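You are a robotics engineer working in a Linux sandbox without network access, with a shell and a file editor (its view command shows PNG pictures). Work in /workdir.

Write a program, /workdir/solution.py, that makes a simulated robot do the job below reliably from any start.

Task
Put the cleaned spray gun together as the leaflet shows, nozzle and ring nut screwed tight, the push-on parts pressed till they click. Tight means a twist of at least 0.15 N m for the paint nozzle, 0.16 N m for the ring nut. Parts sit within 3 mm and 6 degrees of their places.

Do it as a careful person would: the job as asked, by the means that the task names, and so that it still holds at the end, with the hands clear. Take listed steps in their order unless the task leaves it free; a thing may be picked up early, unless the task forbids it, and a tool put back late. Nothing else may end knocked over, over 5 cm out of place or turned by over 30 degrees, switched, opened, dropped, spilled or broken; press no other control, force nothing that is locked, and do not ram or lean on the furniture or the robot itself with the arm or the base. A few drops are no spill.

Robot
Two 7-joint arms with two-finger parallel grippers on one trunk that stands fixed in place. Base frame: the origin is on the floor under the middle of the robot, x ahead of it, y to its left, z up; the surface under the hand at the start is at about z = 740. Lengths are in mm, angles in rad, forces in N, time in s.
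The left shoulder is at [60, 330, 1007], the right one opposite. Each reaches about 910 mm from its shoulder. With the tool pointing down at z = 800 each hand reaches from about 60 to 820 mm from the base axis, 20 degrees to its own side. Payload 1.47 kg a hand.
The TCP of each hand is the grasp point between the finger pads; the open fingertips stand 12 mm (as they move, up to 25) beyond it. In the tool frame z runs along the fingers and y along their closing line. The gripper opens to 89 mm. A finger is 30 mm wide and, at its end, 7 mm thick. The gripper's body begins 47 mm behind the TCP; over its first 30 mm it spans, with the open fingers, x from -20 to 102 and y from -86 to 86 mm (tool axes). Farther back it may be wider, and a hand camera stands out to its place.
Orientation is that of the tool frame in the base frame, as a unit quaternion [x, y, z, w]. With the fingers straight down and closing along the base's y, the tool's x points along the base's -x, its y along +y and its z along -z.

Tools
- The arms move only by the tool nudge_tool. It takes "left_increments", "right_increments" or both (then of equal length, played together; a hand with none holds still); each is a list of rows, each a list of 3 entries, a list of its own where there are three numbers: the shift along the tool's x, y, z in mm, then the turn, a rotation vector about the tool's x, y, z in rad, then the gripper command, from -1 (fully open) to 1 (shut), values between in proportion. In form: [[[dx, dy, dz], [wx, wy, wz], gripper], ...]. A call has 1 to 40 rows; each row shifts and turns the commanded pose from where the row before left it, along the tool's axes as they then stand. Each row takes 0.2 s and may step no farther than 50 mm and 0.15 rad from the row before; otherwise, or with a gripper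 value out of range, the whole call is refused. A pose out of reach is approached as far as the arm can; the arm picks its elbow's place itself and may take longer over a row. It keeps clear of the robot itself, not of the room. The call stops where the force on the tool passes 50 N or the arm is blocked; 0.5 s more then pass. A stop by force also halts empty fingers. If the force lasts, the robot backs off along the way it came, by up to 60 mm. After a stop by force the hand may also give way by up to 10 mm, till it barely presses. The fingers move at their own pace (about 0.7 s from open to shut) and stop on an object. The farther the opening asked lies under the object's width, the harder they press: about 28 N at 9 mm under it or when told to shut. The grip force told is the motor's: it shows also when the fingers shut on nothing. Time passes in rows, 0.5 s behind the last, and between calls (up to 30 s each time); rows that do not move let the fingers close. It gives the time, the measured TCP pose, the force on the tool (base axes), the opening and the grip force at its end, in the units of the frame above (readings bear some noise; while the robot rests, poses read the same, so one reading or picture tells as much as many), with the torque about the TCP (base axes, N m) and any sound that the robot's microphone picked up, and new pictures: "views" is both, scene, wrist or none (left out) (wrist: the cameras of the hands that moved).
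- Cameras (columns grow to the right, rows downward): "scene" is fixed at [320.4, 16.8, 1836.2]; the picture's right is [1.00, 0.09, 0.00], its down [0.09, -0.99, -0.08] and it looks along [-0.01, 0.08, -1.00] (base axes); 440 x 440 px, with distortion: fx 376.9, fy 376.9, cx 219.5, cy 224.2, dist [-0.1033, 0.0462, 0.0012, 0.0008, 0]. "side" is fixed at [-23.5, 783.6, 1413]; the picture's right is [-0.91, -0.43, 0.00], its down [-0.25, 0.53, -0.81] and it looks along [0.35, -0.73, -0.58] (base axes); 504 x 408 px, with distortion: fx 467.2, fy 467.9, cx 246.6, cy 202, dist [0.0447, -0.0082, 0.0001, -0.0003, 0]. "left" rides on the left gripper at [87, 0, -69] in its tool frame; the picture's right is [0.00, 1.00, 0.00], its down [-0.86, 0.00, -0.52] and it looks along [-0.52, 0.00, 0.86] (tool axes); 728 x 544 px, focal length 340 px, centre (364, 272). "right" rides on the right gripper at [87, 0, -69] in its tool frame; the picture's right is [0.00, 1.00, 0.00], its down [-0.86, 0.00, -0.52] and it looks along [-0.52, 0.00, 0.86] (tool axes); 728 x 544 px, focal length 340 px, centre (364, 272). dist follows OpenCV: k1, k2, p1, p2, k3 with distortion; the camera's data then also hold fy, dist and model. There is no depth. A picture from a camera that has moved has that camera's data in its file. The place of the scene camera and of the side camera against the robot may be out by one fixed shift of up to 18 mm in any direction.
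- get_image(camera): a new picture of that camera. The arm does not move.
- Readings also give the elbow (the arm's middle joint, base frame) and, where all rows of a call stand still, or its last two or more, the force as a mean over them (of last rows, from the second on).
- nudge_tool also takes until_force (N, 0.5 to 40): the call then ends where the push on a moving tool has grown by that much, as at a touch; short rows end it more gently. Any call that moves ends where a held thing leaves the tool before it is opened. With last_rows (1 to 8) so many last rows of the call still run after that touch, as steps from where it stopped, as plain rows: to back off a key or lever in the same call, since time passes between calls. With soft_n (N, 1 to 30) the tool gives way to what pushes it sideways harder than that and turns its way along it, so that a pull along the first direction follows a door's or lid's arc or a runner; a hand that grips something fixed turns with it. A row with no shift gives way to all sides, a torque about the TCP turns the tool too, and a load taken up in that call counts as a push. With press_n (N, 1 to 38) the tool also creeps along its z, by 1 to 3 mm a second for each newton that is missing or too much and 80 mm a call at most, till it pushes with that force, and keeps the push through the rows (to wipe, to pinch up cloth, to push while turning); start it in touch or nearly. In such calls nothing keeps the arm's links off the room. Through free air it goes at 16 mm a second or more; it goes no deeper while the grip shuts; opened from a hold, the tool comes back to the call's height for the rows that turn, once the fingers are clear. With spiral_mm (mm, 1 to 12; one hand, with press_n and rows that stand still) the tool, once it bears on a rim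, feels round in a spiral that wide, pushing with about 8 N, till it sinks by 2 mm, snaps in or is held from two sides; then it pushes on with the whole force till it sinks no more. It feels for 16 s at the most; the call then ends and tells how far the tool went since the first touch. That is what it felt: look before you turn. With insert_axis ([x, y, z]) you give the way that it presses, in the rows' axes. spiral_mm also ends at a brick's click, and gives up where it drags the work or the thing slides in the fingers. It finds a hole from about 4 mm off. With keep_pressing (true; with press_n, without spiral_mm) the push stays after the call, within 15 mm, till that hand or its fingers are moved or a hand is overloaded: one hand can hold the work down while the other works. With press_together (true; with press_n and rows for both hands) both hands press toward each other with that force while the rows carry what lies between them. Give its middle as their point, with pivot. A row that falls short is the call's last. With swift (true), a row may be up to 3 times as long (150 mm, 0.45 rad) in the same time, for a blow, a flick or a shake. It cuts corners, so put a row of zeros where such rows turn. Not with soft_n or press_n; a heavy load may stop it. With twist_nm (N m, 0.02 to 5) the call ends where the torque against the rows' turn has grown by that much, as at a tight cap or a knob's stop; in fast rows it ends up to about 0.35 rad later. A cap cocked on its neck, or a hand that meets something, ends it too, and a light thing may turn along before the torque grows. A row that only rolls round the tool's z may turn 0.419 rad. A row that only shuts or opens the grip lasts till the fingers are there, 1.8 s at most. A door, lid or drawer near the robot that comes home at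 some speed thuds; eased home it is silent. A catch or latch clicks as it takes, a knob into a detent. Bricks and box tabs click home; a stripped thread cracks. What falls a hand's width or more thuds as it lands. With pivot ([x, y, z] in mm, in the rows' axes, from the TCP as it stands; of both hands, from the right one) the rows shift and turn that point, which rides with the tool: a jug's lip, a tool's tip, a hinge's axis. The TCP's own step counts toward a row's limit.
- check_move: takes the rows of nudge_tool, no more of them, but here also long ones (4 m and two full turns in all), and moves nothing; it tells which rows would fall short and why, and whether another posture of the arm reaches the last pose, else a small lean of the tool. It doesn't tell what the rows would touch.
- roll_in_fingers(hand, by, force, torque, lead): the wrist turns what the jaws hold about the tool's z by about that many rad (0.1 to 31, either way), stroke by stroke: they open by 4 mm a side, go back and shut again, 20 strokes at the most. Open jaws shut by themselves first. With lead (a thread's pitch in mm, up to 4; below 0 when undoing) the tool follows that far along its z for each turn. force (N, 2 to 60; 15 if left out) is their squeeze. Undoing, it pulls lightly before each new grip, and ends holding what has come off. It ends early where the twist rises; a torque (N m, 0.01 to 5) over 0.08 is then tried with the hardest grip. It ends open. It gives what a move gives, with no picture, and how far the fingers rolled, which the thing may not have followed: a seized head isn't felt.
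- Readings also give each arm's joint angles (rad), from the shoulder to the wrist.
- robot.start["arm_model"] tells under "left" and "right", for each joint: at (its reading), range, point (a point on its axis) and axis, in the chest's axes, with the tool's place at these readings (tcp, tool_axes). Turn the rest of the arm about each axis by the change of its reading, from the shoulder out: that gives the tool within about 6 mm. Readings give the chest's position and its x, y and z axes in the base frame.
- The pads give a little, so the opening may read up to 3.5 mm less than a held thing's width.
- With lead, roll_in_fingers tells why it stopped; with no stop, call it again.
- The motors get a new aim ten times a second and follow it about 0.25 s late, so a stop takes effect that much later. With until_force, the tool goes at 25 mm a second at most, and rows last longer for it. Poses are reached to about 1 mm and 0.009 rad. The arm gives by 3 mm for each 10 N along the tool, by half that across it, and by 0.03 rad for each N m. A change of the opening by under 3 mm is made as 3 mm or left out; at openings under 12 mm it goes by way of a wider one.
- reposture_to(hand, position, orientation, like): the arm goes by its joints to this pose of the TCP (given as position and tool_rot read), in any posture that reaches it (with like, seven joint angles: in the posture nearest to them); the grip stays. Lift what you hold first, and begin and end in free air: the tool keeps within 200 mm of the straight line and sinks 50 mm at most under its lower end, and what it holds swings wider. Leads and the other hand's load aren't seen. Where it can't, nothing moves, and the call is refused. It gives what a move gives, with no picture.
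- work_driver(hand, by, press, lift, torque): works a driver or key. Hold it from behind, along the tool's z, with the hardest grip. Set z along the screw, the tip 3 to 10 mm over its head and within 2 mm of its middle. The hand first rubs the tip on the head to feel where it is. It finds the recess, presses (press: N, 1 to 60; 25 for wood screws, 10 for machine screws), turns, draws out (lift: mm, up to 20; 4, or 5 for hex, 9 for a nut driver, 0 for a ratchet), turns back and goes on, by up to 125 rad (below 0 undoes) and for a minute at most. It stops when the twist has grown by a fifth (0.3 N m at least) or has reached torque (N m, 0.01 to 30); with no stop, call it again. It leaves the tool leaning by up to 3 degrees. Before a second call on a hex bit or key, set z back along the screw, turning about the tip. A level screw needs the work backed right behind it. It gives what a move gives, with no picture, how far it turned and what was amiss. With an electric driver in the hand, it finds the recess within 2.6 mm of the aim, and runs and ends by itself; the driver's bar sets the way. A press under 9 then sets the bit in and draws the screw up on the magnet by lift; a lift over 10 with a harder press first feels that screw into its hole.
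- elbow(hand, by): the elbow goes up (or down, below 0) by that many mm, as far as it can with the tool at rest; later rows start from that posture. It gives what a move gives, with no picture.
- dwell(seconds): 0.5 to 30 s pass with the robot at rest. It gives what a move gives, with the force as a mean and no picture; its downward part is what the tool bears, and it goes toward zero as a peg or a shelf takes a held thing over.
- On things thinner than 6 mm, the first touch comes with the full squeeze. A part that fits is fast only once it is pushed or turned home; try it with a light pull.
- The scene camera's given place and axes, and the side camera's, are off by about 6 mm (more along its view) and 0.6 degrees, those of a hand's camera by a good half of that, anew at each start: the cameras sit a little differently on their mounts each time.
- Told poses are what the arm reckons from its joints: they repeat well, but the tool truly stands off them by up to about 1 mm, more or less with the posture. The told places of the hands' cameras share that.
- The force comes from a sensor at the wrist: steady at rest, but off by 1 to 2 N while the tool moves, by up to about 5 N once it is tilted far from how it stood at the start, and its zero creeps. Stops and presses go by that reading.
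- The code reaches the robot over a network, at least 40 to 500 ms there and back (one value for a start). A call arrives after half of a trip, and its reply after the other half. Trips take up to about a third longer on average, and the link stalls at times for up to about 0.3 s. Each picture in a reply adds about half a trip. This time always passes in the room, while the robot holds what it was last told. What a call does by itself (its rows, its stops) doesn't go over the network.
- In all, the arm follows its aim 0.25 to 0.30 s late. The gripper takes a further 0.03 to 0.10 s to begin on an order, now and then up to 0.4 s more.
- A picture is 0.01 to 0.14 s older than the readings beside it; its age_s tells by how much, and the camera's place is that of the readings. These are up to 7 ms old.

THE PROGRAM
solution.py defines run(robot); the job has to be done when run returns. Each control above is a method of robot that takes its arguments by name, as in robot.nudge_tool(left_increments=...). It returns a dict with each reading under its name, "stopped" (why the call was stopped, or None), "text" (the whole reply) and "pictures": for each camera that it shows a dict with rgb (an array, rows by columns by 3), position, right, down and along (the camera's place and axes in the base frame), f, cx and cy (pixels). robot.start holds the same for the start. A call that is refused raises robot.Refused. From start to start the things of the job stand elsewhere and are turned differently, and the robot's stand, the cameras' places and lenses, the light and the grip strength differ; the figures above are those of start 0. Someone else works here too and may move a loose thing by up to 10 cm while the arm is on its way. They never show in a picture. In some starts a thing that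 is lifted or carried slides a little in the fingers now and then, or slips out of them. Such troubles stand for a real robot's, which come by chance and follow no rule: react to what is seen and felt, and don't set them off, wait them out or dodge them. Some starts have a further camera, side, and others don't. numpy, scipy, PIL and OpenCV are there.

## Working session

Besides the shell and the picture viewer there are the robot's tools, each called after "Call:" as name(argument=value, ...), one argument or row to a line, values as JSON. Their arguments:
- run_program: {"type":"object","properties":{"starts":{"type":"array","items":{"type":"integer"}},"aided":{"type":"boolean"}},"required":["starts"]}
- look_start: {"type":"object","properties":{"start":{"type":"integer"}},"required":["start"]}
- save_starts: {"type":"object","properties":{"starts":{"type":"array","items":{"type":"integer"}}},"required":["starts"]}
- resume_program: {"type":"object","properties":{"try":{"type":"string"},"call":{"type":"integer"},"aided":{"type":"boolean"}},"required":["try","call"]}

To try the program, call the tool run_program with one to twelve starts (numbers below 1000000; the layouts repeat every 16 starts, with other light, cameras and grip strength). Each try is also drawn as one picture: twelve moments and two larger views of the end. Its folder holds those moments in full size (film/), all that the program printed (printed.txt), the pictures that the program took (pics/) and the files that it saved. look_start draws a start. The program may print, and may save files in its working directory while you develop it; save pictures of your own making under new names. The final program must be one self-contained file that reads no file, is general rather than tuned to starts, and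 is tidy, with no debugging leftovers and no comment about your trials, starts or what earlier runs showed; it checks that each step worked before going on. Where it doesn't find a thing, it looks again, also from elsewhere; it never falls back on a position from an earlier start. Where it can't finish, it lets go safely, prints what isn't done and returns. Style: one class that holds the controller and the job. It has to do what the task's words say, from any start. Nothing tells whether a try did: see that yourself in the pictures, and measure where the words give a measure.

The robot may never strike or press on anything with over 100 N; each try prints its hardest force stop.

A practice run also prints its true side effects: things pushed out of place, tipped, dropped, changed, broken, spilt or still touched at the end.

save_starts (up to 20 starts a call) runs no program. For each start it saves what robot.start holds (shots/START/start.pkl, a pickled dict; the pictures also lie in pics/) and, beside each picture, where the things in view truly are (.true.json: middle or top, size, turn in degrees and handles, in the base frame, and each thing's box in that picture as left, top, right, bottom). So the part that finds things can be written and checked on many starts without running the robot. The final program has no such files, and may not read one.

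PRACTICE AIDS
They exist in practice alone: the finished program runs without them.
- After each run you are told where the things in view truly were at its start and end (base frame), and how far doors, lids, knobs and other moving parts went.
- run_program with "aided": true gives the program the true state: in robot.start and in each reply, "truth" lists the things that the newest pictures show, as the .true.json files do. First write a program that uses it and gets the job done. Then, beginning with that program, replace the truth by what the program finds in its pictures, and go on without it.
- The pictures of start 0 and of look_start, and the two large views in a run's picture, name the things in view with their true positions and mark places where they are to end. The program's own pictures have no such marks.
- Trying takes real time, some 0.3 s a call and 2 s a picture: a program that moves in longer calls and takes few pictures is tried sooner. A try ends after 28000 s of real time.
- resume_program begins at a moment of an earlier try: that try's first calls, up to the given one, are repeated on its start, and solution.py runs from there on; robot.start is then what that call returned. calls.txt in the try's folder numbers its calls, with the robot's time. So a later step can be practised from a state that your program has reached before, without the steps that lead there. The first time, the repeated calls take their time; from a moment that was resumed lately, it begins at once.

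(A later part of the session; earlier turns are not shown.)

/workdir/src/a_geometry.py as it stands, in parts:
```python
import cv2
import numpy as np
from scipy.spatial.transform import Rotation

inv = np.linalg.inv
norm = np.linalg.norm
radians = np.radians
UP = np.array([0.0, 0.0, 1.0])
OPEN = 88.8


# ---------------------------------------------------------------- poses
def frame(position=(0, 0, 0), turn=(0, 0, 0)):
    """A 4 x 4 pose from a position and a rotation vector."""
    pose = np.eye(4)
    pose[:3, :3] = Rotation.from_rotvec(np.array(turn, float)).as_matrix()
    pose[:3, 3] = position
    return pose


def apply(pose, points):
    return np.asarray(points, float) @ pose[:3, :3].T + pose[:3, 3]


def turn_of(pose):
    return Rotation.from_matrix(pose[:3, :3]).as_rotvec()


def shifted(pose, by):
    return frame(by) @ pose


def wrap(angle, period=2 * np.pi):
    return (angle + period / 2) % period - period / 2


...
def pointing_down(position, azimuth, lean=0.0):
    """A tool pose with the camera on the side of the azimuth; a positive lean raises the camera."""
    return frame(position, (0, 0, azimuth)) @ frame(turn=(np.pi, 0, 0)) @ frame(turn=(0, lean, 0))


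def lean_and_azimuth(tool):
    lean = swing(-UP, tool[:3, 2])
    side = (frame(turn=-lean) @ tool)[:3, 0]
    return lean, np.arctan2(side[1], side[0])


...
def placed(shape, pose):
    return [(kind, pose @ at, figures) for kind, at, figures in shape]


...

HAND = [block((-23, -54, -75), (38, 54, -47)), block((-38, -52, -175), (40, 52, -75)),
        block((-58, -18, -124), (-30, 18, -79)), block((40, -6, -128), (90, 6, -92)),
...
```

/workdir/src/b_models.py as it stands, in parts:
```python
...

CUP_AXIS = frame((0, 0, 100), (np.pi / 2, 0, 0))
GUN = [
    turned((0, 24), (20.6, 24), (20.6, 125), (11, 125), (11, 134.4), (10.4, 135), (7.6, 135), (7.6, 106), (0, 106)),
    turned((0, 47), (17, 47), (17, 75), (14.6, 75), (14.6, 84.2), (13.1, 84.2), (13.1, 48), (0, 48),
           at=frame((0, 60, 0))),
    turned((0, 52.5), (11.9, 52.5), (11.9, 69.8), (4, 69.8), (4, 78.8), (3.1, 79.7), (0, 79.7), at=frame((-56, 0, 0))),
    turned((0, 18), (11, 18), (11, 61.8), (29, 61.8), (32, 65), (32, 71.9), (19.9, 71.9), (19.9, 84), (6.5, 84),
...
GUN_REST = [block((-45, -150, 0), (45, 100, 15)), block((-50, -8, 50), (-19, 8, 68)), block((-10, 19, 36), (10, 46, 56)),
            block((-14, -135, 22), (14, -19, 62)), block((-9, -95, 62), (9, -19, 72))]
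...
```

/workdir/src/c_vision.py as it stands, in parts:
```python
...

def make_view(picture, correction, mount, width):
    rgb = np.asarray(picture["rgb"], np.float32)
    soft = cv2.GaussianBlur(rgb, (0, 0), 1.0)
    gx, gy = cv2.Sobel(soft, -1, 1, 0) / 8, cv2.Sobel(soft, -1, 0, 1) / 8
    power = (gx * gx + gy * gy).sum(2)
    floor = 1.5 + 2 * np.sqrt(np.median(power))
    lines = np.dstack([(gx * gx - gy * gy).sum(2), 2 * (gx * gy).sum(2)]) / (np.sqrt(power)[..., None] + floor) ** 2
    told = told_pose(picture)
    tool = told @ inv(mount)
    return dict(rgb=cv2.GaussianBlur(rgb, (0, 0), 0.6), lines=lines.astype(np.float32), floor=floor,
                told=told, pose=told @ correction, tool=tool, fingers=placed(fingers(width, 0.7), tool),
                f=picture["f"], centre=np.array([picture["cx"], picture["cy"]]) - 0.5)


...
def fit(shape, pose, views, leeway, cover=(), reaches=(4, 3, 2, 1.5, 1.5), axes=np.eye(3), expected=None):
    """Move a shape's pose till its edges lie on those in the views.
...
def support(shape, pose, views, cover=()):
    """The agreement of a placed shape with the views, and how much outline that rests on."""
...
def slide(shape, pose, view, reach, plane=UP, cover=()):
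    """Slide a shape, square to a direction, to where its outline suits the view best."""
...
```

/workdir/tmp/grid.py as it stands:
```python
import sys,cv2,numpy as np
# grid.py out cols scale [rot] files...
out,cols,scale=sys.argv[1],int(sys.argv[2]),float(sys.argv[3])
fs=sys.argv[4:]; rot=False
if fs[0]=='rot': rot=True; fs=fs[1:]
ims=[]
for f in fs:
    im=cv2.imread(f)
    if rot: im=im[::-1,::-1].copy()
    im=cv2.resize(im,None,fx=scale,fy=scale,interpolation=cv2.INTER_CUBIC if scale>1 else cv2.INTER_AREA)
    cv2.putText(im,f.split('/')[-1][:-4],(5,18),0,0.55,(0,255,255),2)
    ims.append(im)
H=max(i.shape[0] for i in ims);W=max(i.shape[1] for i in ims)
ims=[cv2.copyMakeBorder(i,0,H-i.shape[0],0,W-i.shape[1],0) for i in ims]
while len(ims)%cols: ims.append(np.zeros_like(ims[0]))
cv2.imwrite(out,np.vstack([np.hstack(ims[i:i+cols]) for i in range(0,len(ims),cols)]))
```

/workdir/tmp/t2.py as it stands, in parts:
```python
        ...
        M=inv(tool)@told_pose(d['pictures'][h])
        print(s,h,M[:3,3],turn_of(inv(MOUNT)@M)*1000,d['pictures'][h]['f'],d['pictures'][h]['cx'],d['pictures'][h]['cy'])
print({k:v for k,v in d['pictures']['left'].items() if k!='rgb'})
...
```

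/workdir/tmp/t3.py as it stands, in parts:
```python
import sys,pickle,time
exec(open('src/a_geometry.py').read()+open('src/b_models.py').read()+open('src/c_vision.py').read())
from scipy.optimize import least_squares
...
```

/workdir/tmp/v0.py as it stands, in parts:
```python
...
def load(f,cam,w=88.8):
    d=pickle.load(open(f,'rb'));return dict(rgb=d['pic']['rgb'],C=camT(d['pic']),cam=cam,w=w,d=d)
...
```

View /workdir/tmp/a.png

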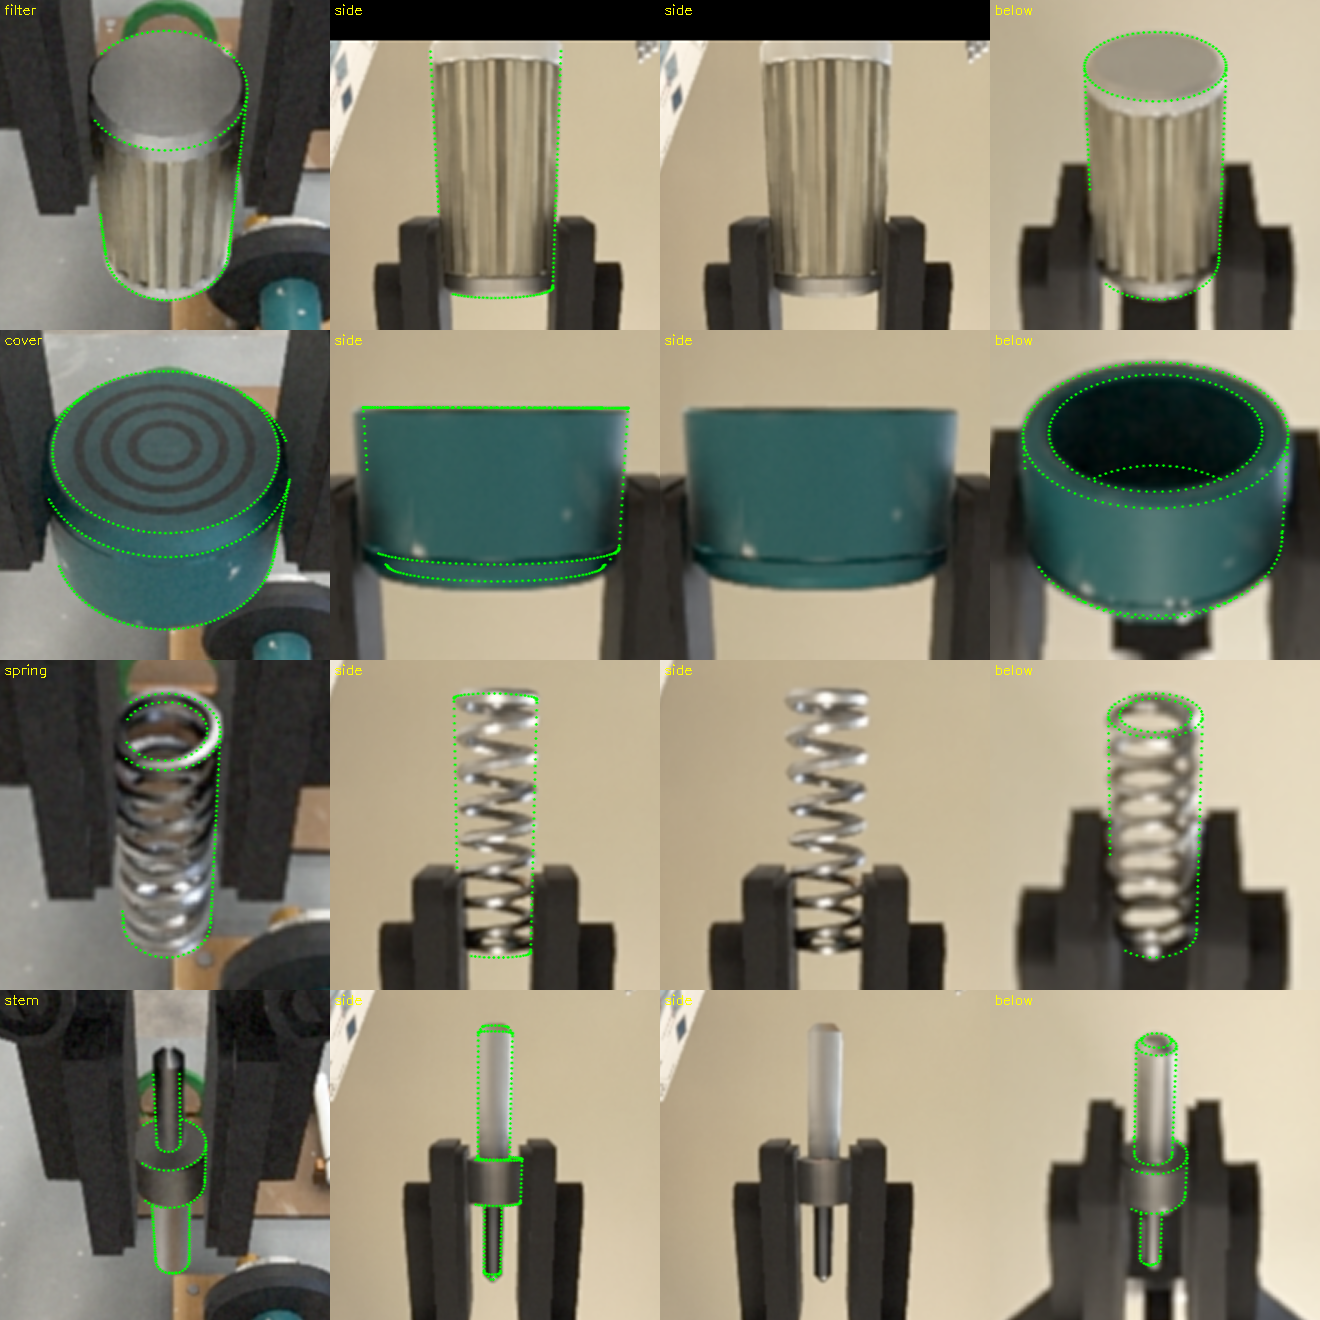

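```bash
cd /workdir; python3 tmp/t4.py baffle cap nut nozzle
```

```text
baffle [ 2.33  0.86 26.48] [ 0.03 -0.01 -1.  ]
    [ 1.35  1.5  27.15] [ 0.01 -0.01 -1.  ]
    [ 1.9   1.1  23.67] [ 0.03 -0.01 -1.  ]
cap [ 1.93  0.5  45.19] [-0.03  0.02 -1.  ]
    [-1.36  1.35 45.52] [ 0.01  0.   -1.  ]
    [ 2.57  0.09 44.1 ] [-0.06  0.02 -1.  ]
nut [ 1.85  1.   34.37] [ 0.02 -0.01 -1.  ]
    [ 0.52  2.26 36.76] [ 0.02 -0.01 -1.  ]
    [ 0.11  1.73 33.66] [ 0.02 -0.01 -1.  ]
nozzle [24.79  0.91 12.51] [-1.   -0.    0.02]
    [27.01 -0.   16.02] [-1.    0.    0.01]
    [24.25  1.16 13.26] [-1.    0.01  0.02]
```

View /workdir/tmp/a.png

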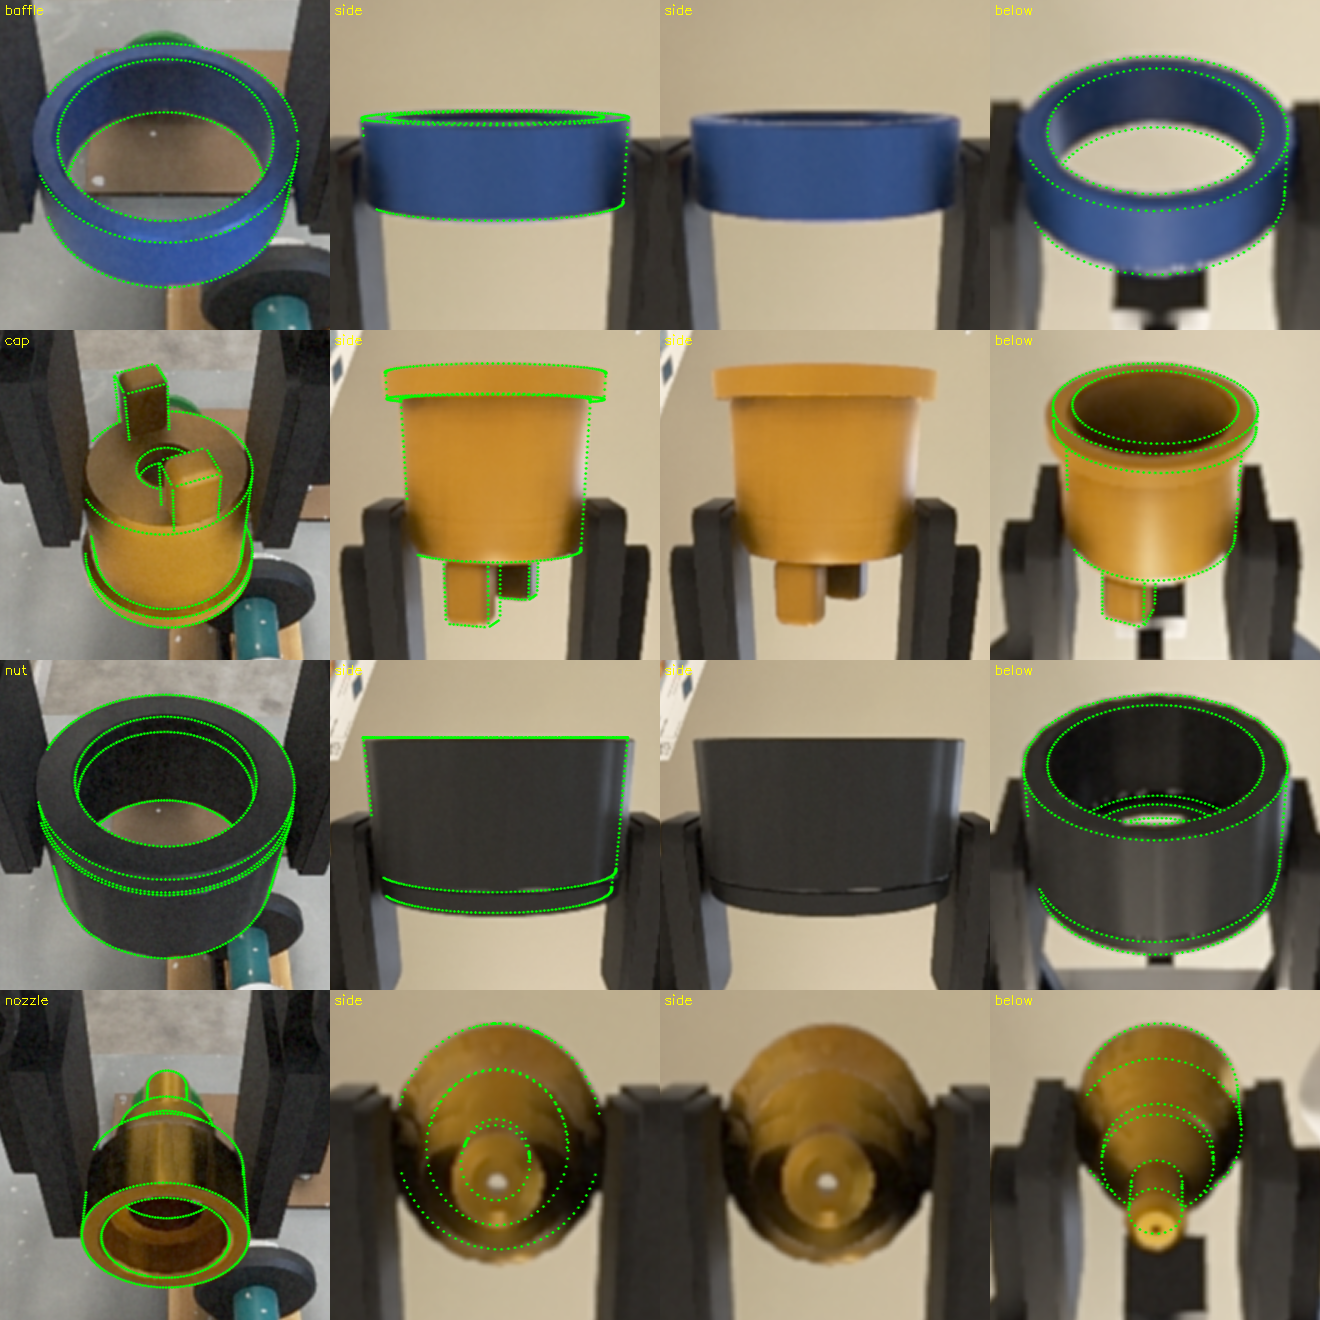

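```bash
cd /workdir; cat > tmp/t5.py <<'E'
import json,glob,numpy as np,cv2
im=np.full((900,1250,3),255,np.uint8)
P=lambda x,y:(int(800-y),int(480-x)) 
def rect(a,b,c): cv2.rectangle(im,P(*a),P(*b),c,1)
rect((-45,-150),(45,100),(0,0,0));rect((-185,110),(120,320),(0,90,160));rect((-180,-335),(95,-205),(0,90,160));rect((-180,455),(85,545),(0,90,160));rect((-232,-400),(450,790),(99,99,99));rect((-190,595),(90,790),(200,0,0))
import pickle
ALL={}
for s in range(16):
    T={}
    for f in glob.glob(f'shots/{s}/pics/*.true.json'):
        for t in json.load(open(f))['things']: T[t['name']]=t
    g=np.array(T['nozzle seal']['centre'][:2])+(150,-280) if 'nozzle seal' in T else np.array(T['suction tube']['centre'][:2])+(61,270)
    ALL[s]=(g,T)
    out=[]
    for n,t in T.items():
        p=np.array(t['centre'][:2])-g
        if n=='leaflet':
            a=np.radians(t['yaw']);R=np.array([[np.cos(a),-np.sin(a)],[np.sin(a),np.cos(a)]])
            cv2.polylines(im,[np.array([P(*(p+R@q)) for q in[(-210,-96),(210,-96),(210,96),(-210,96)]])],True,(200,200,200));out.append(f"L{p.astype(int).tolist()},{t['yaw']}")
        elif n.split()[1] not in('cup','sieve','seal','gasket','tube','strainer'):
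            cv2.circle(im,P(*p),int(t['size'][0]/2),(0,0,255) if t['tilt'] not in(0,90) else (0,150,0),1);cv2.putText(im,n.split()[1][:3]+str(s),P(*p),0,0.33,(0,0,0))
            if t['tilt']: out.append(f"{n.split()[1]}:{t['tilt']}"+(f"@{t['yaw']-90:.0f}{t['centre'][:2]}" if 'nozzle' in n else ''))
    print(s,g,len(T),*out)
pickle.dump(ALL,open('tmp/layouts.pkl','wb'))
cv2.imwrite('tmp/a.png',im)
E
python3 tmp/t5.py
```

```text
0 [425.  60.] 16 nozzle:90@-190[212.0, 66.0] L[286, -95],-83.0
1 [525.  10.] 13 nozzle:109@14[567.0, -153.0]
2 [425. 160.] 16 cap:12 nozzle:90@76[557.0, 232.0]
3 [475. -40.] 16 nozzle:90@-47[514.0, 323.0]
4 [525. 110.] 13 nozzle:90@-31[629.0, 466.0]
5 [425. -40.] 16 nozzle:90@-28[325.0, -175.0] L[302, -45],-76.0
6 [475. -40.] 14 nozzle:90@-91[406.0, -147.0] L[293, -26],-102.0
7 [475. 110.] 14 nozzle:90@-21[383.0, 179.0] nut:12 L[274, -40],-87.0
8 [475. -40.] 13 cap:11 nozzle:109@-97[412.0, -196.0] nut:8
9 [475.  60.] 14 nozzle:90@-54[376.0, 11.0] nut:7 L[283, -33],-80.0Traceback (most recent call last):
  File "/workdir/tmp/t5.py", line 20, in <module>
    elif n.split()[1] not in('cup','sieve','seal','gasket','tube','strainer'):
         ~~~~~~~~~^^^
IndexError: list index out of range
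```

View /workdir/tmp/a.png

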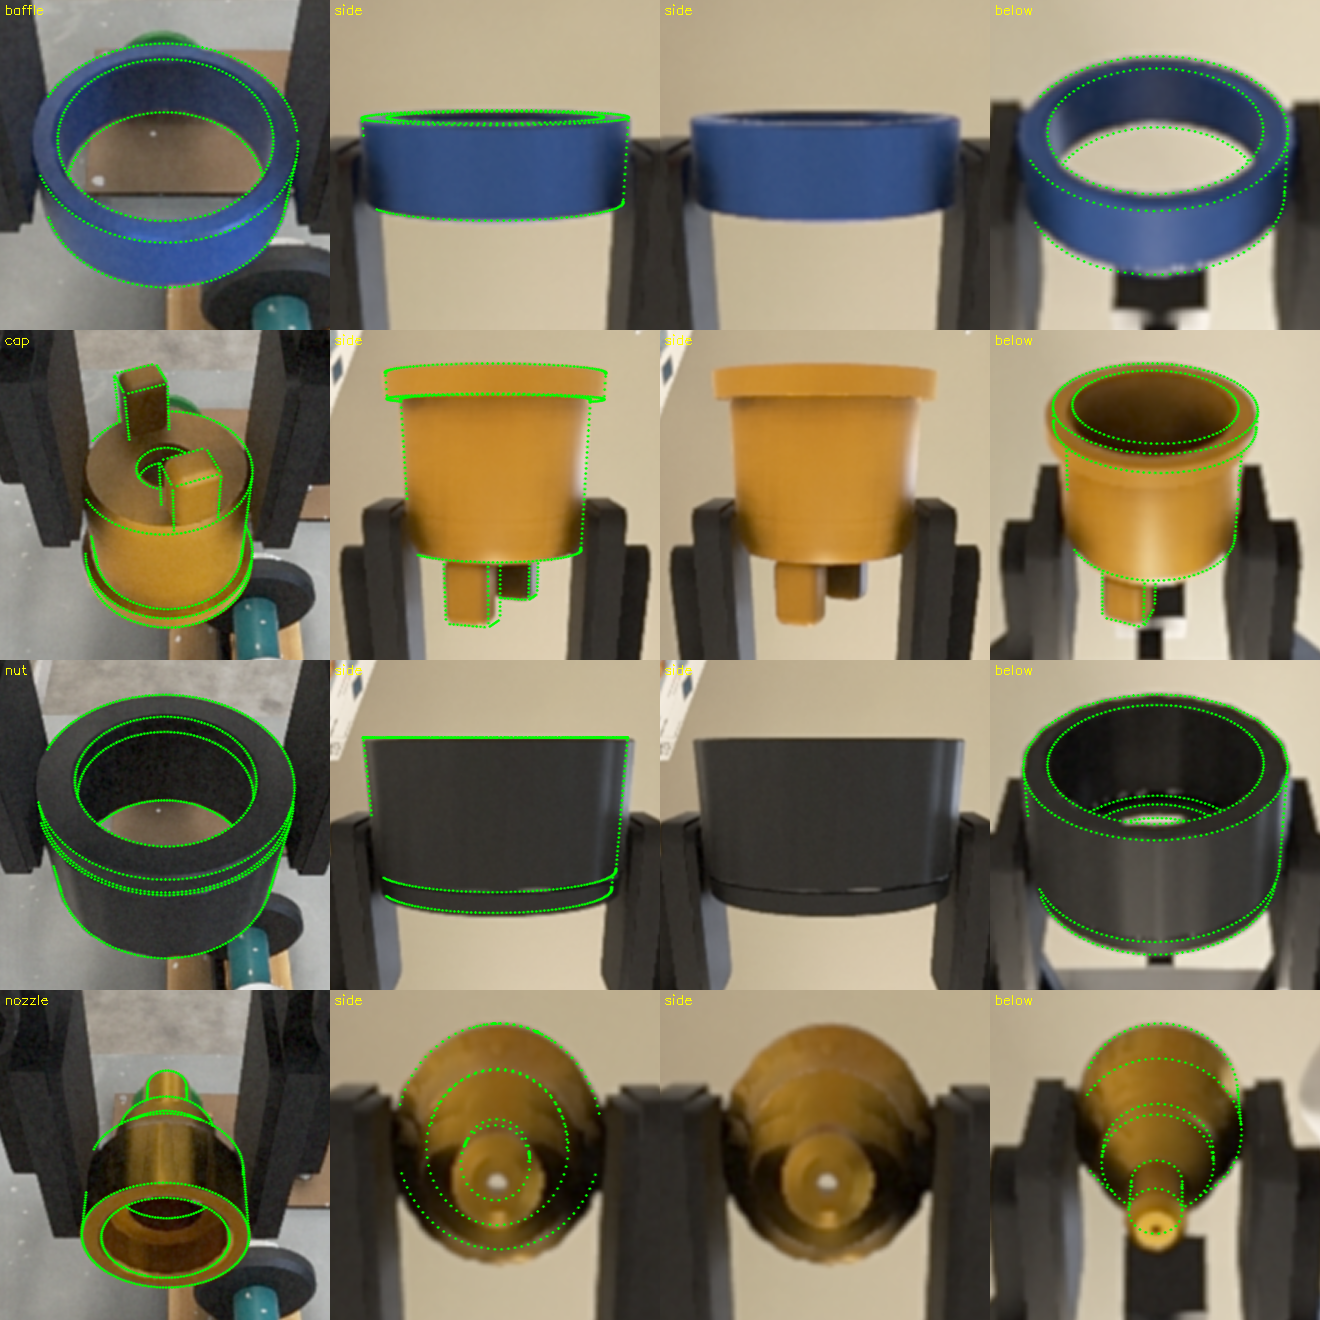

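```bash
cd /workdir; sed -i "s/elif n.split()\[1\] not in/elif ' ' not in n: out.append(str((n,p,t['size'])))\n        elif n.split()[1] not in/" tmp/t5.py; python3 tmp/t5.py | tail -6
```

```text
10 [425. 110.] 16 nozzle:90@12[350.0, 292.0] knob:27 L[246, -24],-90.0 ('stopwatch', array([-145.,  645.]), [44.0, 60.0, 18.0])
11 [475. 110.] 16 nozzle:90@-60[289.0, -16.0]
12 [525.  10.] 16 cap:11 nozzle:90@-80[504.0, 226.0] knob:27
13 [525.  10.] 13 nozzle:90@-76[602.0, 28.0]
14 [475.  60.] 13 baffle:15 nozzle:90@-197[556.0, -24.0]
15 [525. 110.] 13 nozzle:90@39[536.0, 366.0]
```

View /workdir/tmp/a.png

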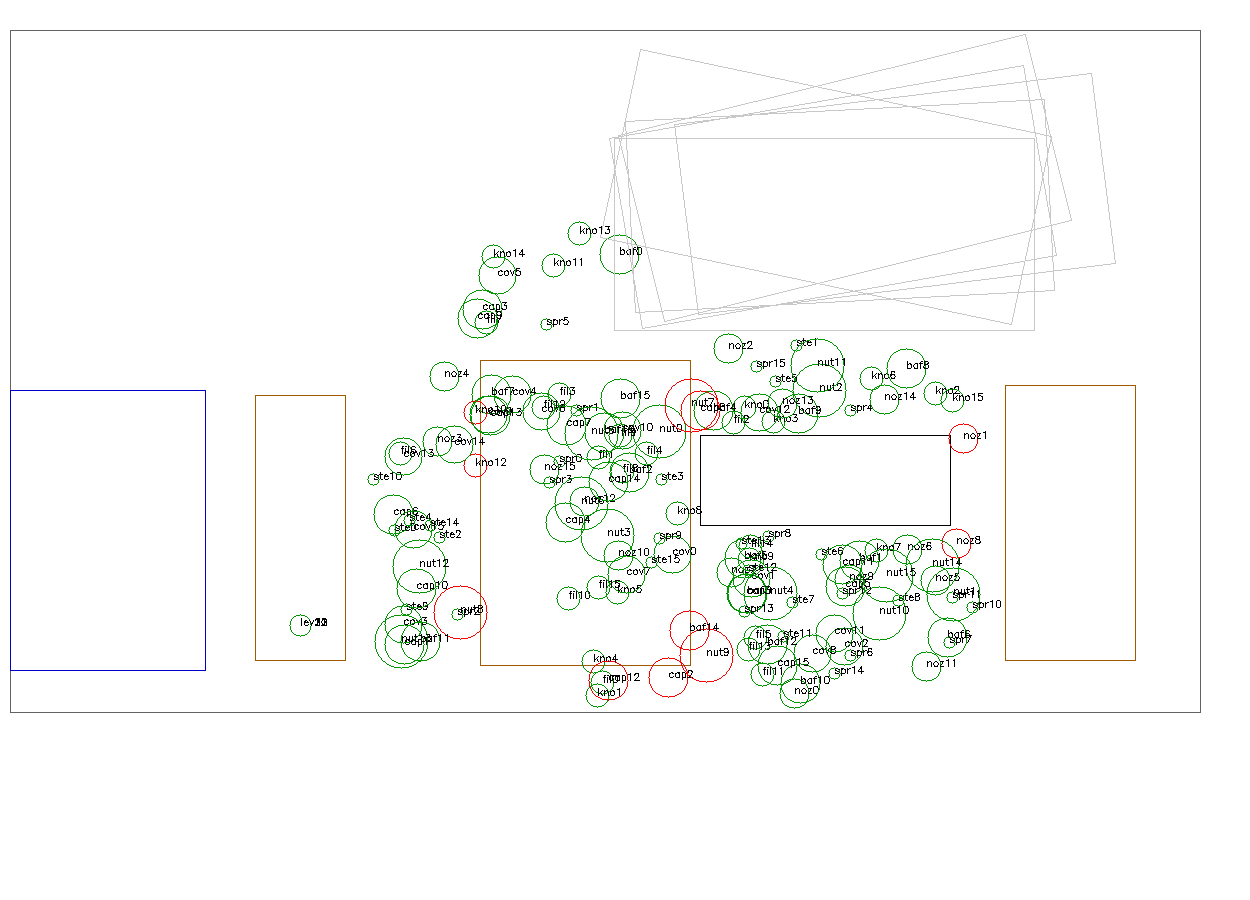

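```bash
cd /workdir; python3 - <<'E'
import re
s=open('src/a_geometry.py').read()
s=s.replace("""import numpy as np
from scipy.spatial.transform import Rotation
""","""import numpy as np
from scipy.optimize import least_squares
from scipy.spatial.transform import Rotation
""").replace("OPEN = 88.8\n","OPEN = 88.8\nHANDS = (\"left\", \"right\")\n")
s=s.replace("""HAND = [block""","""MOUNT = frame((86.75, 0, -69.45), (0, -0.5435, 0)) @ frame(turn=(0, 0, np.pi / 2))
HAND = [block""")
open('src/a_geometry.py','w').write(s)
s=open('src/c_vision.py').read()
s=s.replace("def make_view(picture, correction, mount, width):","def make_view(picture, correction, width):").replace("inv(mount)","inv(MOUNT)")
open('src/c_vision.py','w').write(s)
E
cat > src/e_controller.py <<'E'


class Setback(Exception):
    """A step didn't work out."""


class Assembler:
    """Drives both arms and puts the spray gun together."""

    def __init__(self, robot):
        self.robot = robot
        self.reading = dict(robot.start)
        self.arm_model = robot.start["arm_model"]
        self.aim = {hand: self.tool(hand) for hand in HANDS}
        self.opening = {hand: OPEN for hand in HANDS}
        self.correction = {hand: np.eye(4) for hand in HANDS}
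        self.gun = None
        self.gun_for = {}
        self.leaflet = []
        self.loose = {}
        self.fitted = {}

    # ------------------------------------------------------------ readings

    def call(self, name, **arguments):
        reply = getattr(self.robot, name)(**arguments)
        self.reading.update(reply)
        return reply

    def tool(self, hand):
        return frame(self.reading[hand + "_position"], Rotation.from_quat(self.reading[hand + "_tool_rot"]).as_rotvec())

    def width(self, hand):
        return self.reading[hand + "_grip_width"]

    def force(self, hand):
        return np.array(self.reading[hand + "_contact_force"])

    def look(self, hand):
        picture = self.robot.get_image(camera=hand)["pictures"][hand]
        return make_view(picture, self.correction[hand], self.width(hand))

    # ------------------------------------------------------------ motion

    def bearing(self, hand, tool):
        """The direction from the shoulder to the wrist."""
        x, y, _ = apply(tool, (0, 0, -247)) - self.arm_model[hand]["point"][0]
        return np.arctan2(y, x)

    def grip_command(self, hand):
        return float(np.clip(1 - 2 * self.opening[hand] / OPEN, -1, 1))

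    def path(self, hand, waypoints, step, turn_step):
        """Poses through the waypoints, turning the way round that keeps the wrist off its stop."""
        wrist = np.sign(self.arm_model[hand]["axis"][6][2]) * self.reading[hand + "_joint angles"][6]
        poses = [self.aim[hand]]
        for goal in waypoints:
            start = poses[-1]
            (lean0, azimuth0), (lean1, azimuth1) = lean_and_azimuth(start), lean_and_azimuth(goal)
            swept = wrap(self.bearing(hand, goal) - self.bearing(hand, start))
            turn = wrap(azimuth1 - azimuth0)
            if abs(turn) > 0.3:
                turn = wrap(wrist + turn - swept) - wrist + swept
            wrist += turn - swept
            shift = goal[:3, 3] - start[:3, 3]
            count = int(np.ceil(max(norm(shift) / step, (abs(turn) + norm(lean1 - lean0)) / turn_step, 0.5)))
            poses += [frame(start[:3, 3] + t * shift, lean0 + t * (lean1 - lean0))
                      @ pointing_down((0, 0, 0), azimuth0 + t * turn) for t in np.arange(1, count + 1) / count]
        return poses

    def rows(self, hand, poses):
        changes = [inv(a) @ b for a, b in zip(poses, poses[1:])]
        return [[change[:3, 3].tolist(), turn_of(change).tolist(), self.grip_command(hand)] for change in changes]

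    def reachable(self, hand, waypoints):
        rows = self.rows(hand, self.path(hand, waypoints, 150.0, 0.5))
        try:
            return "every row is in reach" in self.robot.check_move(**{hand + "_increments": rows})["text"]
        except self.robot.Refused:
            return False

    def move(self, hand, waypoints, step=45.0, **options):
        """Go through the waypoints; tells whether the hand got to the last."""
        rows = self.rows(hand, self.path(hand, waypoints, step, 0.14))
        for first in range(0, len(rows), 40):
            reply = self.call("nudge_tool", **{hand + "_increments": rows[first:first + 40]}, **options)
            if reply["stopped"]:
                break
        goal, tool = waypoints[-1], self.tool(hand)
        miss = inv(goal) @ tool
        arrived = not reply["stopped"] and norm(miss[:3, 3]) < 3 and norm(turn_of(miss)) < 0.04
        self.aim[hand] = goal if arrived else tool
        return arrived

    def grip(self, hand, width):
        self.opening[hand] = width
        self.call("nudge_tool", **{hand + "_increments": self.rows(hand, [np.eye(4)] * 2)})
        return self.width(hand)

    def reposture(self, hand, position, lean=0.0):
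        """Go by the joints to a pose high over the table, with the elbow up and the wrist mid-range."""
        goal = pointing_down(position, 0.0, lean)
        sense = np.sign(self.arm_model[hand]["axis"][0][2])
        like = [sense * self.bearing(hand, goal), -0.7, 0.0, 2.4, 0.0, 1.2, 0.0]
        self.call("reposture_to", hand=hand, position=list(map(float, position)), like=like,
                  orientation=Rotation.from_matrix(goal[:3, :3]).as_quat().tolist())
        self.aim[hand] = self.tool(hand)

    def park(self, hand):
        self.reposture(hand, (380, 420 if hand == "left" else -400, 1090))

    # ------------------------------------------------------------ the gun

    def find_gun(self, view):
        """The best placing of the gun in a view from above, and its agreement with the picture."""
        found = []
        for spot in teal_spots(view):
            for yaw in radians([0, -15, 15, -30, 30]):
                for offset in (-50, 0, 50):
                    guess = frame(spot, (0, 0, yaw)) @ frame((0, offset, 0))
                    found.append(slide(GUN + GUN_REST, guess, view, 30))
        fits = []
        for pose, _ in sorted(found, key=lambda item: -item[1])[:4]:
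            pose = slide(GUN + GUN_REST, pose, view, 8)[0]
            pose = fit(GUN + GUN_REST, pose, [view], (20, 20, 3, 0.01, 0.01, 0.3), reaches=(6, 6, 4, 3, 2))
            fits.append((pose, support(GUN + GUN_REST, pose, [view])[0]))
        return max(fits, key=lambda item: item[1], default=(None, 0.0))

    def calibrate(self, hand):
        """Look at the gun from round about, to learn where it stands and how the camera sits on its mount."""
        sightings = []
        ahead = self.bearing(hand, pointing_down(self.gun[:3, 3], 0))
        for azimuth, lean in ((0, 0), (60, 25), (120, 0), (120, 25), (-60, 25), (-120, 0), (-120, 25)):
            azimuth, lean = ahead + radians(azimuth), radians(lean)
            goal = pointing_down(self.gun[:3, 3] + 195 * UP, azimuth, lean) @ frame((40 * lean, 0, 0))
            self.move(hand, [goal])
            view = self.look(hand)
            pose = slide(GUN, self.gun, view, 24, cover=placed(GUN_REST, self.gun))[0]
            pose = fit(GUN, pose, [view], (10, 10, 10, 0.03, 0.03, 0.03), placed(GUN_REST, pose),
                       (6, 4, 3, 2, 1.5, 1.5))
            if support(GUN, pose, [view], placed(GUN_REST, pose))[0] > 0.35:
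                sightings.append((view["told"], inv(view["pose"]) @ pose))
        if len(sightings) < 4:
            raise Setback("the gun isn't seen clearly")
        self.correction[hand], self.gun = hand_eye(sightings, self.gun)
        self.gun_for[hand] = self.gun
E
cat >> src/c_vision.py <<'E'


def onto_level(view, pixels, height):
    """Where the rays through the pixels meet a level plane."""
    rays = np.concatenate([(pixels - view["centre"]) / view["f"], np.ones(np.shape(pixels)[:-1] + (1,))], -1)
    rays, eye = rays @ view["pose"][:3, :3].T, view["pose"][:3, 3]
    return eye + rays * (height - eye[2]) / np.minimum(rays[..., 2:], -1e-3)


def teal_spots(view):
    """The places on the table under the two largest patches of the gun's colour."""
    red, green, blue = view["rgb"].transpose(2, 0, 1)
    teal = ((green > 1.4 * red + 8) & (blue > 1.3 * red + 8) & (green > 0.75 * blue)).astype(np.uint8)
    _, _, stats, centres = cv2.connectedComponentsWithStats(cv2.dilate(teal, np.ones((5, 5), np.uint8)))
    largest = 1 + np.argsort(-stats[1:, cv2.CC_STAT_AREA])[:2]
    return onto_level(view, centres[largest], TABLE_HEIGHT + 70) - 70 * UP


def hand_eye(sightings, gun):
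    """The camera's correction and the gun's pose that best explain (told camera, gun as seen) pairs."""
    middle = frame((0, 0, 110))

    def misses(x):
        errors = [inv(gun @ frame(x[6:9], x[9:]) @ middle) @ told @ frame(x[:3], x[3:6]) @ seen @ middle
                  for told, seen in sightings]
        return np.concatenate([np.append(error[:3, 3], 120 * turn_of(error)) for error in errors]
                              + [0.05 * x[:3], 20 * x[3:6]])

    x = least_squares(misses, np.zeros(12), loss="soft_l1", f_scale=0.3, x_scale=([1] * 3 + [0.01] * 3) * 2).x
    return frame(x[:3], x[3:6]), gun @ frame(x[6:9], x[9:])
E
sed -i 's/^CUP_AXIS = /TABLE_HEIGHT = 740.0\nCUP_AXIS = /' src/b_models.py
cat > build.py <<'E'
import glob,sys
src=''.join(open(f).read() for f in sorted(glob.glob('/workdir/src/[a-y]_*.py')))
if len(sys.argv)>1: src+='\n\n'+open('/workdir/devbase.py').read()+open(sys.argv[1]).read()
else: src+=open('/workdir/src/z_run.py').read()
open('/workdir/solution.py','w').write(src); compile(src,'s','exec'); print(src.count('\n'),'lines')
E
cat > devbase.py <<'E'
import os,pickle,sys,time,traceback
np.set_printoptions(suppress=True,precision=2,linewidth=200)
class Dev(Assembler):
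    n=0; verbose=True
    def __init__(s,robot):
        s.out=sys.stdout; sys.stdout=open('log.txt','w',buffering=1); os.makedirs('my',exist_ok=True); s.t0=time.time()
        super().__init__(robot)
    def look(s,hand,tag=''):
        r=s.robot.get_image(camera=hand); p=r['pictures'][hand]; s.truth=r.get('truth'); s.n+=1
        q=dict(p); q['rgb']=None
        name=f'my/{s.n:03d}{tag}'
        cv2.imwrite(name+'.png',np.asarray(p['rgb'])[:,:,::-1])
        pickle.dump(dict(pic=q,truth=s.truth,hand=hand,width=s.width(hand),correction=s.correction[hand],gun=s.gun,tool=s.tool(hand),aim=s.aim[hand],loose=dict(s.loose),fitted=dict(s.fitted)),open(name+'.pkl','wb'))
        if s.verbose: print('look',hand,name)
        v=make_view(p,s.correction[hand],s.width(hand)); v['n']=s.n
        return v
    def move(s,h,w,*a,**k):
        ok=super().move(h,w,*a,**k)
        if s.verbose or not ok: print('move',h,ok,w[-1][:3,3],s.tool(h)[:3,3]-w[-1][:3,3],s.force(h),k or '',s.reading['stopped'] or '',s.reading[h+'_joint angles'] if not ok else '')
        return ok
    def grip(s,h,w):
        r=super().grip(h,w)
        if s.verbose: print('grip',h,round(w,1),r,s.reading[h+'_grasp_force'],s.force(h))
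        return r
E
cat > tmp/d1.py <<'E'
def run(robot):
    j=Dev(robot)
    try:
        j.park('right');print(j.reading['right_joint angles'],j.tool('right')[:3,3])
        j.reposture('left',(420,100,1060),0.54);print(j.reading['left_joint angles'],j.tool('left')[:3,3])
        v=j.look('left','_top'); j.gun,sc=j.find_gun(v); print(j.gun[:3,3],turn_of(j.gun),sc,time.time()-j.t0)
        for h,ys in(('left',(90,250,410)),('right',(-90,-250))):
            j.move(h,[pointing_down(j.gun[:3,3]+(0,0,320),0)])
            j.calibrate(h);print(h,j.correction[h][:3,3],turn_of(j.correction[h])*1000,j.gun[:3,3],turn_of(j.gun)*1000,time.time()-j.t0)
            j.move(h,[shifted(j.aim[h],50*UP)])
            for x,yy in((60,ys),(-90,ys[::-1])):
                for y in yy:
                    p=apply(j.gun,(x,y,215));p[0]=max(p[0],360)
                    j.move(h,[pointing_down(p,0,0.54)]);j.look(h,'_survey')
            j.move(h,[shifted(j.aim[h],120*UP)])
            j.park(h);print(j.reading[h+'_joint angles'])
        print(time.time()-j.t0)
    except Exception: traceback.print_exc(file=sys.stdout)
E
python3 build.py tmp/d1.py
```

```text
656 lines
```

Call:
run_program(
  starts=[0],
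  aided=true,
)

```text
start 0: the program ran to its end; ended at 97 s after 59 calls; force stops 0; side effects: none; picture: runs/007_start0/film.png
truly, at the start (base frame, mm): valve spring middle [444.0, 301.0, 764.0], turned 54.0 degrees; valve stem middle [375.0, 466.0, 766.0], turned -78.0 degrees; nozzle seal middle [275.0, 340.0, 757.0], turned -90.0 degrees; air baffle middle [651.0, 241.0, 746.0], turned 82.0 degrees; air cap middle [312.0, 114.0, 761.0], turned 6.0 degrees; air filter middle [223.0, 258.0, 761.0], turned 179.0 degrees; paint nozzle middle [212.0, 66.0, 754.0], turned -100.0 degrees; ring nut middle [474.0, 201.0, 760.0], turned -40.0 degrees; filter cover middle [351.0, 188.0, 756.0], turned 57.0 degrees; fan knob middle [498.0, 116.0, 748.0], turned 22.0 degrees; cup gasket middle [473.0, -217.0, 775.0], turned 180.0 degrees; suction tube middle [364.0, -210.0, 763.0], turned 0.0 degrees; tube strainer middle [281.0, -214.0, 764.0], turned 180.0 degrees; leaflet middle [711.0, -35.0, 873.0], turned -83.0 degrees; flow cup middle [460.0, 560.0, 781.0], turned -90.0 degrees; paint sieve middle [360.0, 560.0, 762.0], turned -90.0 degrees
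truly, at the end (base frame, mm): valve spring middle [444.0, 301.0, 764.0], turned 54.0 degrees; valve stem middle [375.0, 466.0, 766.0], turned -78.0 degrees; nozzle seal middle [275.0, 340.0, 757.0], turned -90.0 degrees; air baffle middle [651.0, 241.0, 746.0], turned 82.0 degrees; air cap middle [312.0, 114.0, 761.0], turned 6.0 degrees; air filter middle [223.0, 258.0, 761.0], turned 179.0 degrees; paint nozzle middle [212.0, 66.0, 754.0], turned -100.0 degrees; ring nut middle [474.0, 201.0, 760.0], turned -40.0 degrees; filter cover middle [351.0, 188.0, 756.0], turned 57.0 degrees; fan knob middle [498.0, 116.0, 748.0], turned 22.0 degrees; cup gasket middle [473.0, -217.0, 775.0], turned 180.0 degrees; suction tube middle [364.0, -210.0, 763.0], turned 0.0 degrees; tube strainer middle [281.0, -214.0, 764.0], turned 180.0 degrees; flow cup middle [460.0, 560.0, 781.0], turned -90.0 degrees; paint sieve middle [360.0, 560.0, 762.0], turned -90.0 degrees; bubble level middle [280.0, 560.0, 759.0], turned -90.0 degrees
```

```bash
cd /workdir; cat runs/007_start0/log.txt | grep -v '^look' | cut -c1-170; python3 tmp/grid.py tmp/a.png 4 0.46 rot runs/007_start0/my/*_top.png runs/007_start0/my/*survey.png
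```

```text
[-0.199, -0.508, -0.014, 2.162, -0.005, 1.485, -0.211] [ 379.7 -400.4 1090.4]
[0.052, -0.597, 0.555, 2.424, 0.012, 0.775, 0.59] [ 420.   100.  1059.9]
[424.01  53.87 741.47] [-0.    0.01  0.  ] 0.6447551883447278 6.236565589904785
move left True [ 424.01   53.87 1061.47] [-0.31 -0.07 -0.17] [ 0.1 -0.1 -0.3]   
move left True [424.01  53.87 936.47] [ 0.09  0.53 -0.37] [0.  0.2 0.2]   
move left True [438.59  60.01 943.85] [-0.79 -0.31 -0.15] [-0.2 -0.1  0.5]   
move left True [424.01  53.87 936.47] [-0.11  0.33  0.03] [0.2 0.3 0.3]   
move left True [425.98  69.57 943.85] [-0.48  0.83 -0.15] [-0.7  0.4  0.3]   
move left True [422.03  38.18 943.85] [-0.53  1.02 -0.05] [ 0.   0.5 -0.4]   
move left True [424.01  53.87 936.47] [ 0.19  0.53 -0.07] [ 0.2  0.  -0.3]   
move left True [409.43  47.74 943.85] [ 0.37  1.16 -0.05] [0.2 0.4 0.1]   
left [-1.76  1.2   2.34] [ 3.74 -6.72  1.71] [425.06  58.84 740.23] [ 0.94 -0.8  -0.72] 20.63851237297058
move left True [409.43  47.74 993.85] [-0.23  0.46 -0.45] [-0.3  0.8 -0.1]   
move left True [484.95 148.59 955.36] [-0.05  0.41  0.04] [-0.1 -0.4  0.4]   
move left True [485.07 308.59 955.51] [-0.07  0.71  0.69] [-0.1 -0.2  0.2]   
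move left True [485.18 468.59 955.66] [0.52 1.31 1.14] [-0.5 -0.2  0.3]   
move left True [360.   468.7  955.54] [0.9  0.6  0.96] [0.  0.2 0.1]   
move left True [360.   308.7  955.39] [-0.1   0.7   0.81] [-0.1  0.   0.2]   
move left True [360.   148.7  955.24] [0.4  0.2  0.36] [ 0.3 -0.1  0.1]   
move left True [ 360.    148.7  1075.24] [0.1  0.7  0.36] [-0.1 -0.3  0. ]   
[-0.209, -0.494, -0.051, 2.152, -0.021, 1.48, -0.255]
move right True [ 425.06   58.84 1060.23] [0.44 0.36 0.07] [-0.1  0.2 -0.5]   
move right True [425.06  58.84 935.23] [ 1.04  0.26 -0.03] [-0.1  0.4  0.2]   
move right True [420.49  73.98 942.6 ] [ 0.81 -0.08  0.5 ] [-0.6  0.7  0.3]   
move right True [425.06  58.84 935.23] [ 1.34 -0.44  0.47] [-0.5  0.5 -0.1]   
move right True [409.66  62.45 942.6 ] [1.54 0.05 0.5 ] [0.  0.3 0.1]   
move right True [440.46  55.23 942.6 ] [ 0.74  0.07 -0.  ] [-0.1  0.5 -0.1]   
move right True [425.06  58.84 935.23] [ 1.64 -0.04 -0.03] [ 0.1  0.  -0.1]   
move right True [429.63  43.7  942.6 ] [ 1.37 -0.5   0.3 ] [0.1 0.8 0.1]   
right [-4.78 -0.07  0.52] [4.7  3.8  1.91] [424.71  60.74 739.89] [2.44 0.46 0.9 ] 42.690990924835205
move right True [429.63  43.7  992.6 ] [ 0.97 -0.4  -0.2 ] [-0.5  0.2 -0.3]   
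move right True [484.89 -29.73 954.64] [ 0.71 -0.17 -0.04] [ 0.   0.7 -0.1]   
move right True [ 485.03 -189.73  954.25] [ 0.27 -0.97  0.25] [-0.2  0.4  0. ]   
move right True [ 360.   -189.86  954.32] [ 0.6   0.76 -0.22] [0.1 0.6 0.4]   
move right True [360.   -29.86 954.71] [1.   1.16 0.09] [-0.2  0.1  0. ]   
move right True [ 360.    -29.86 1074.71] [ 1.5  -0.14  0.39] [0.1 0.2 0.1]   
[-0.192, -0.508, -0.021, 2.162, -0.005, 1.489, -0.213]
48.69678258895874
```

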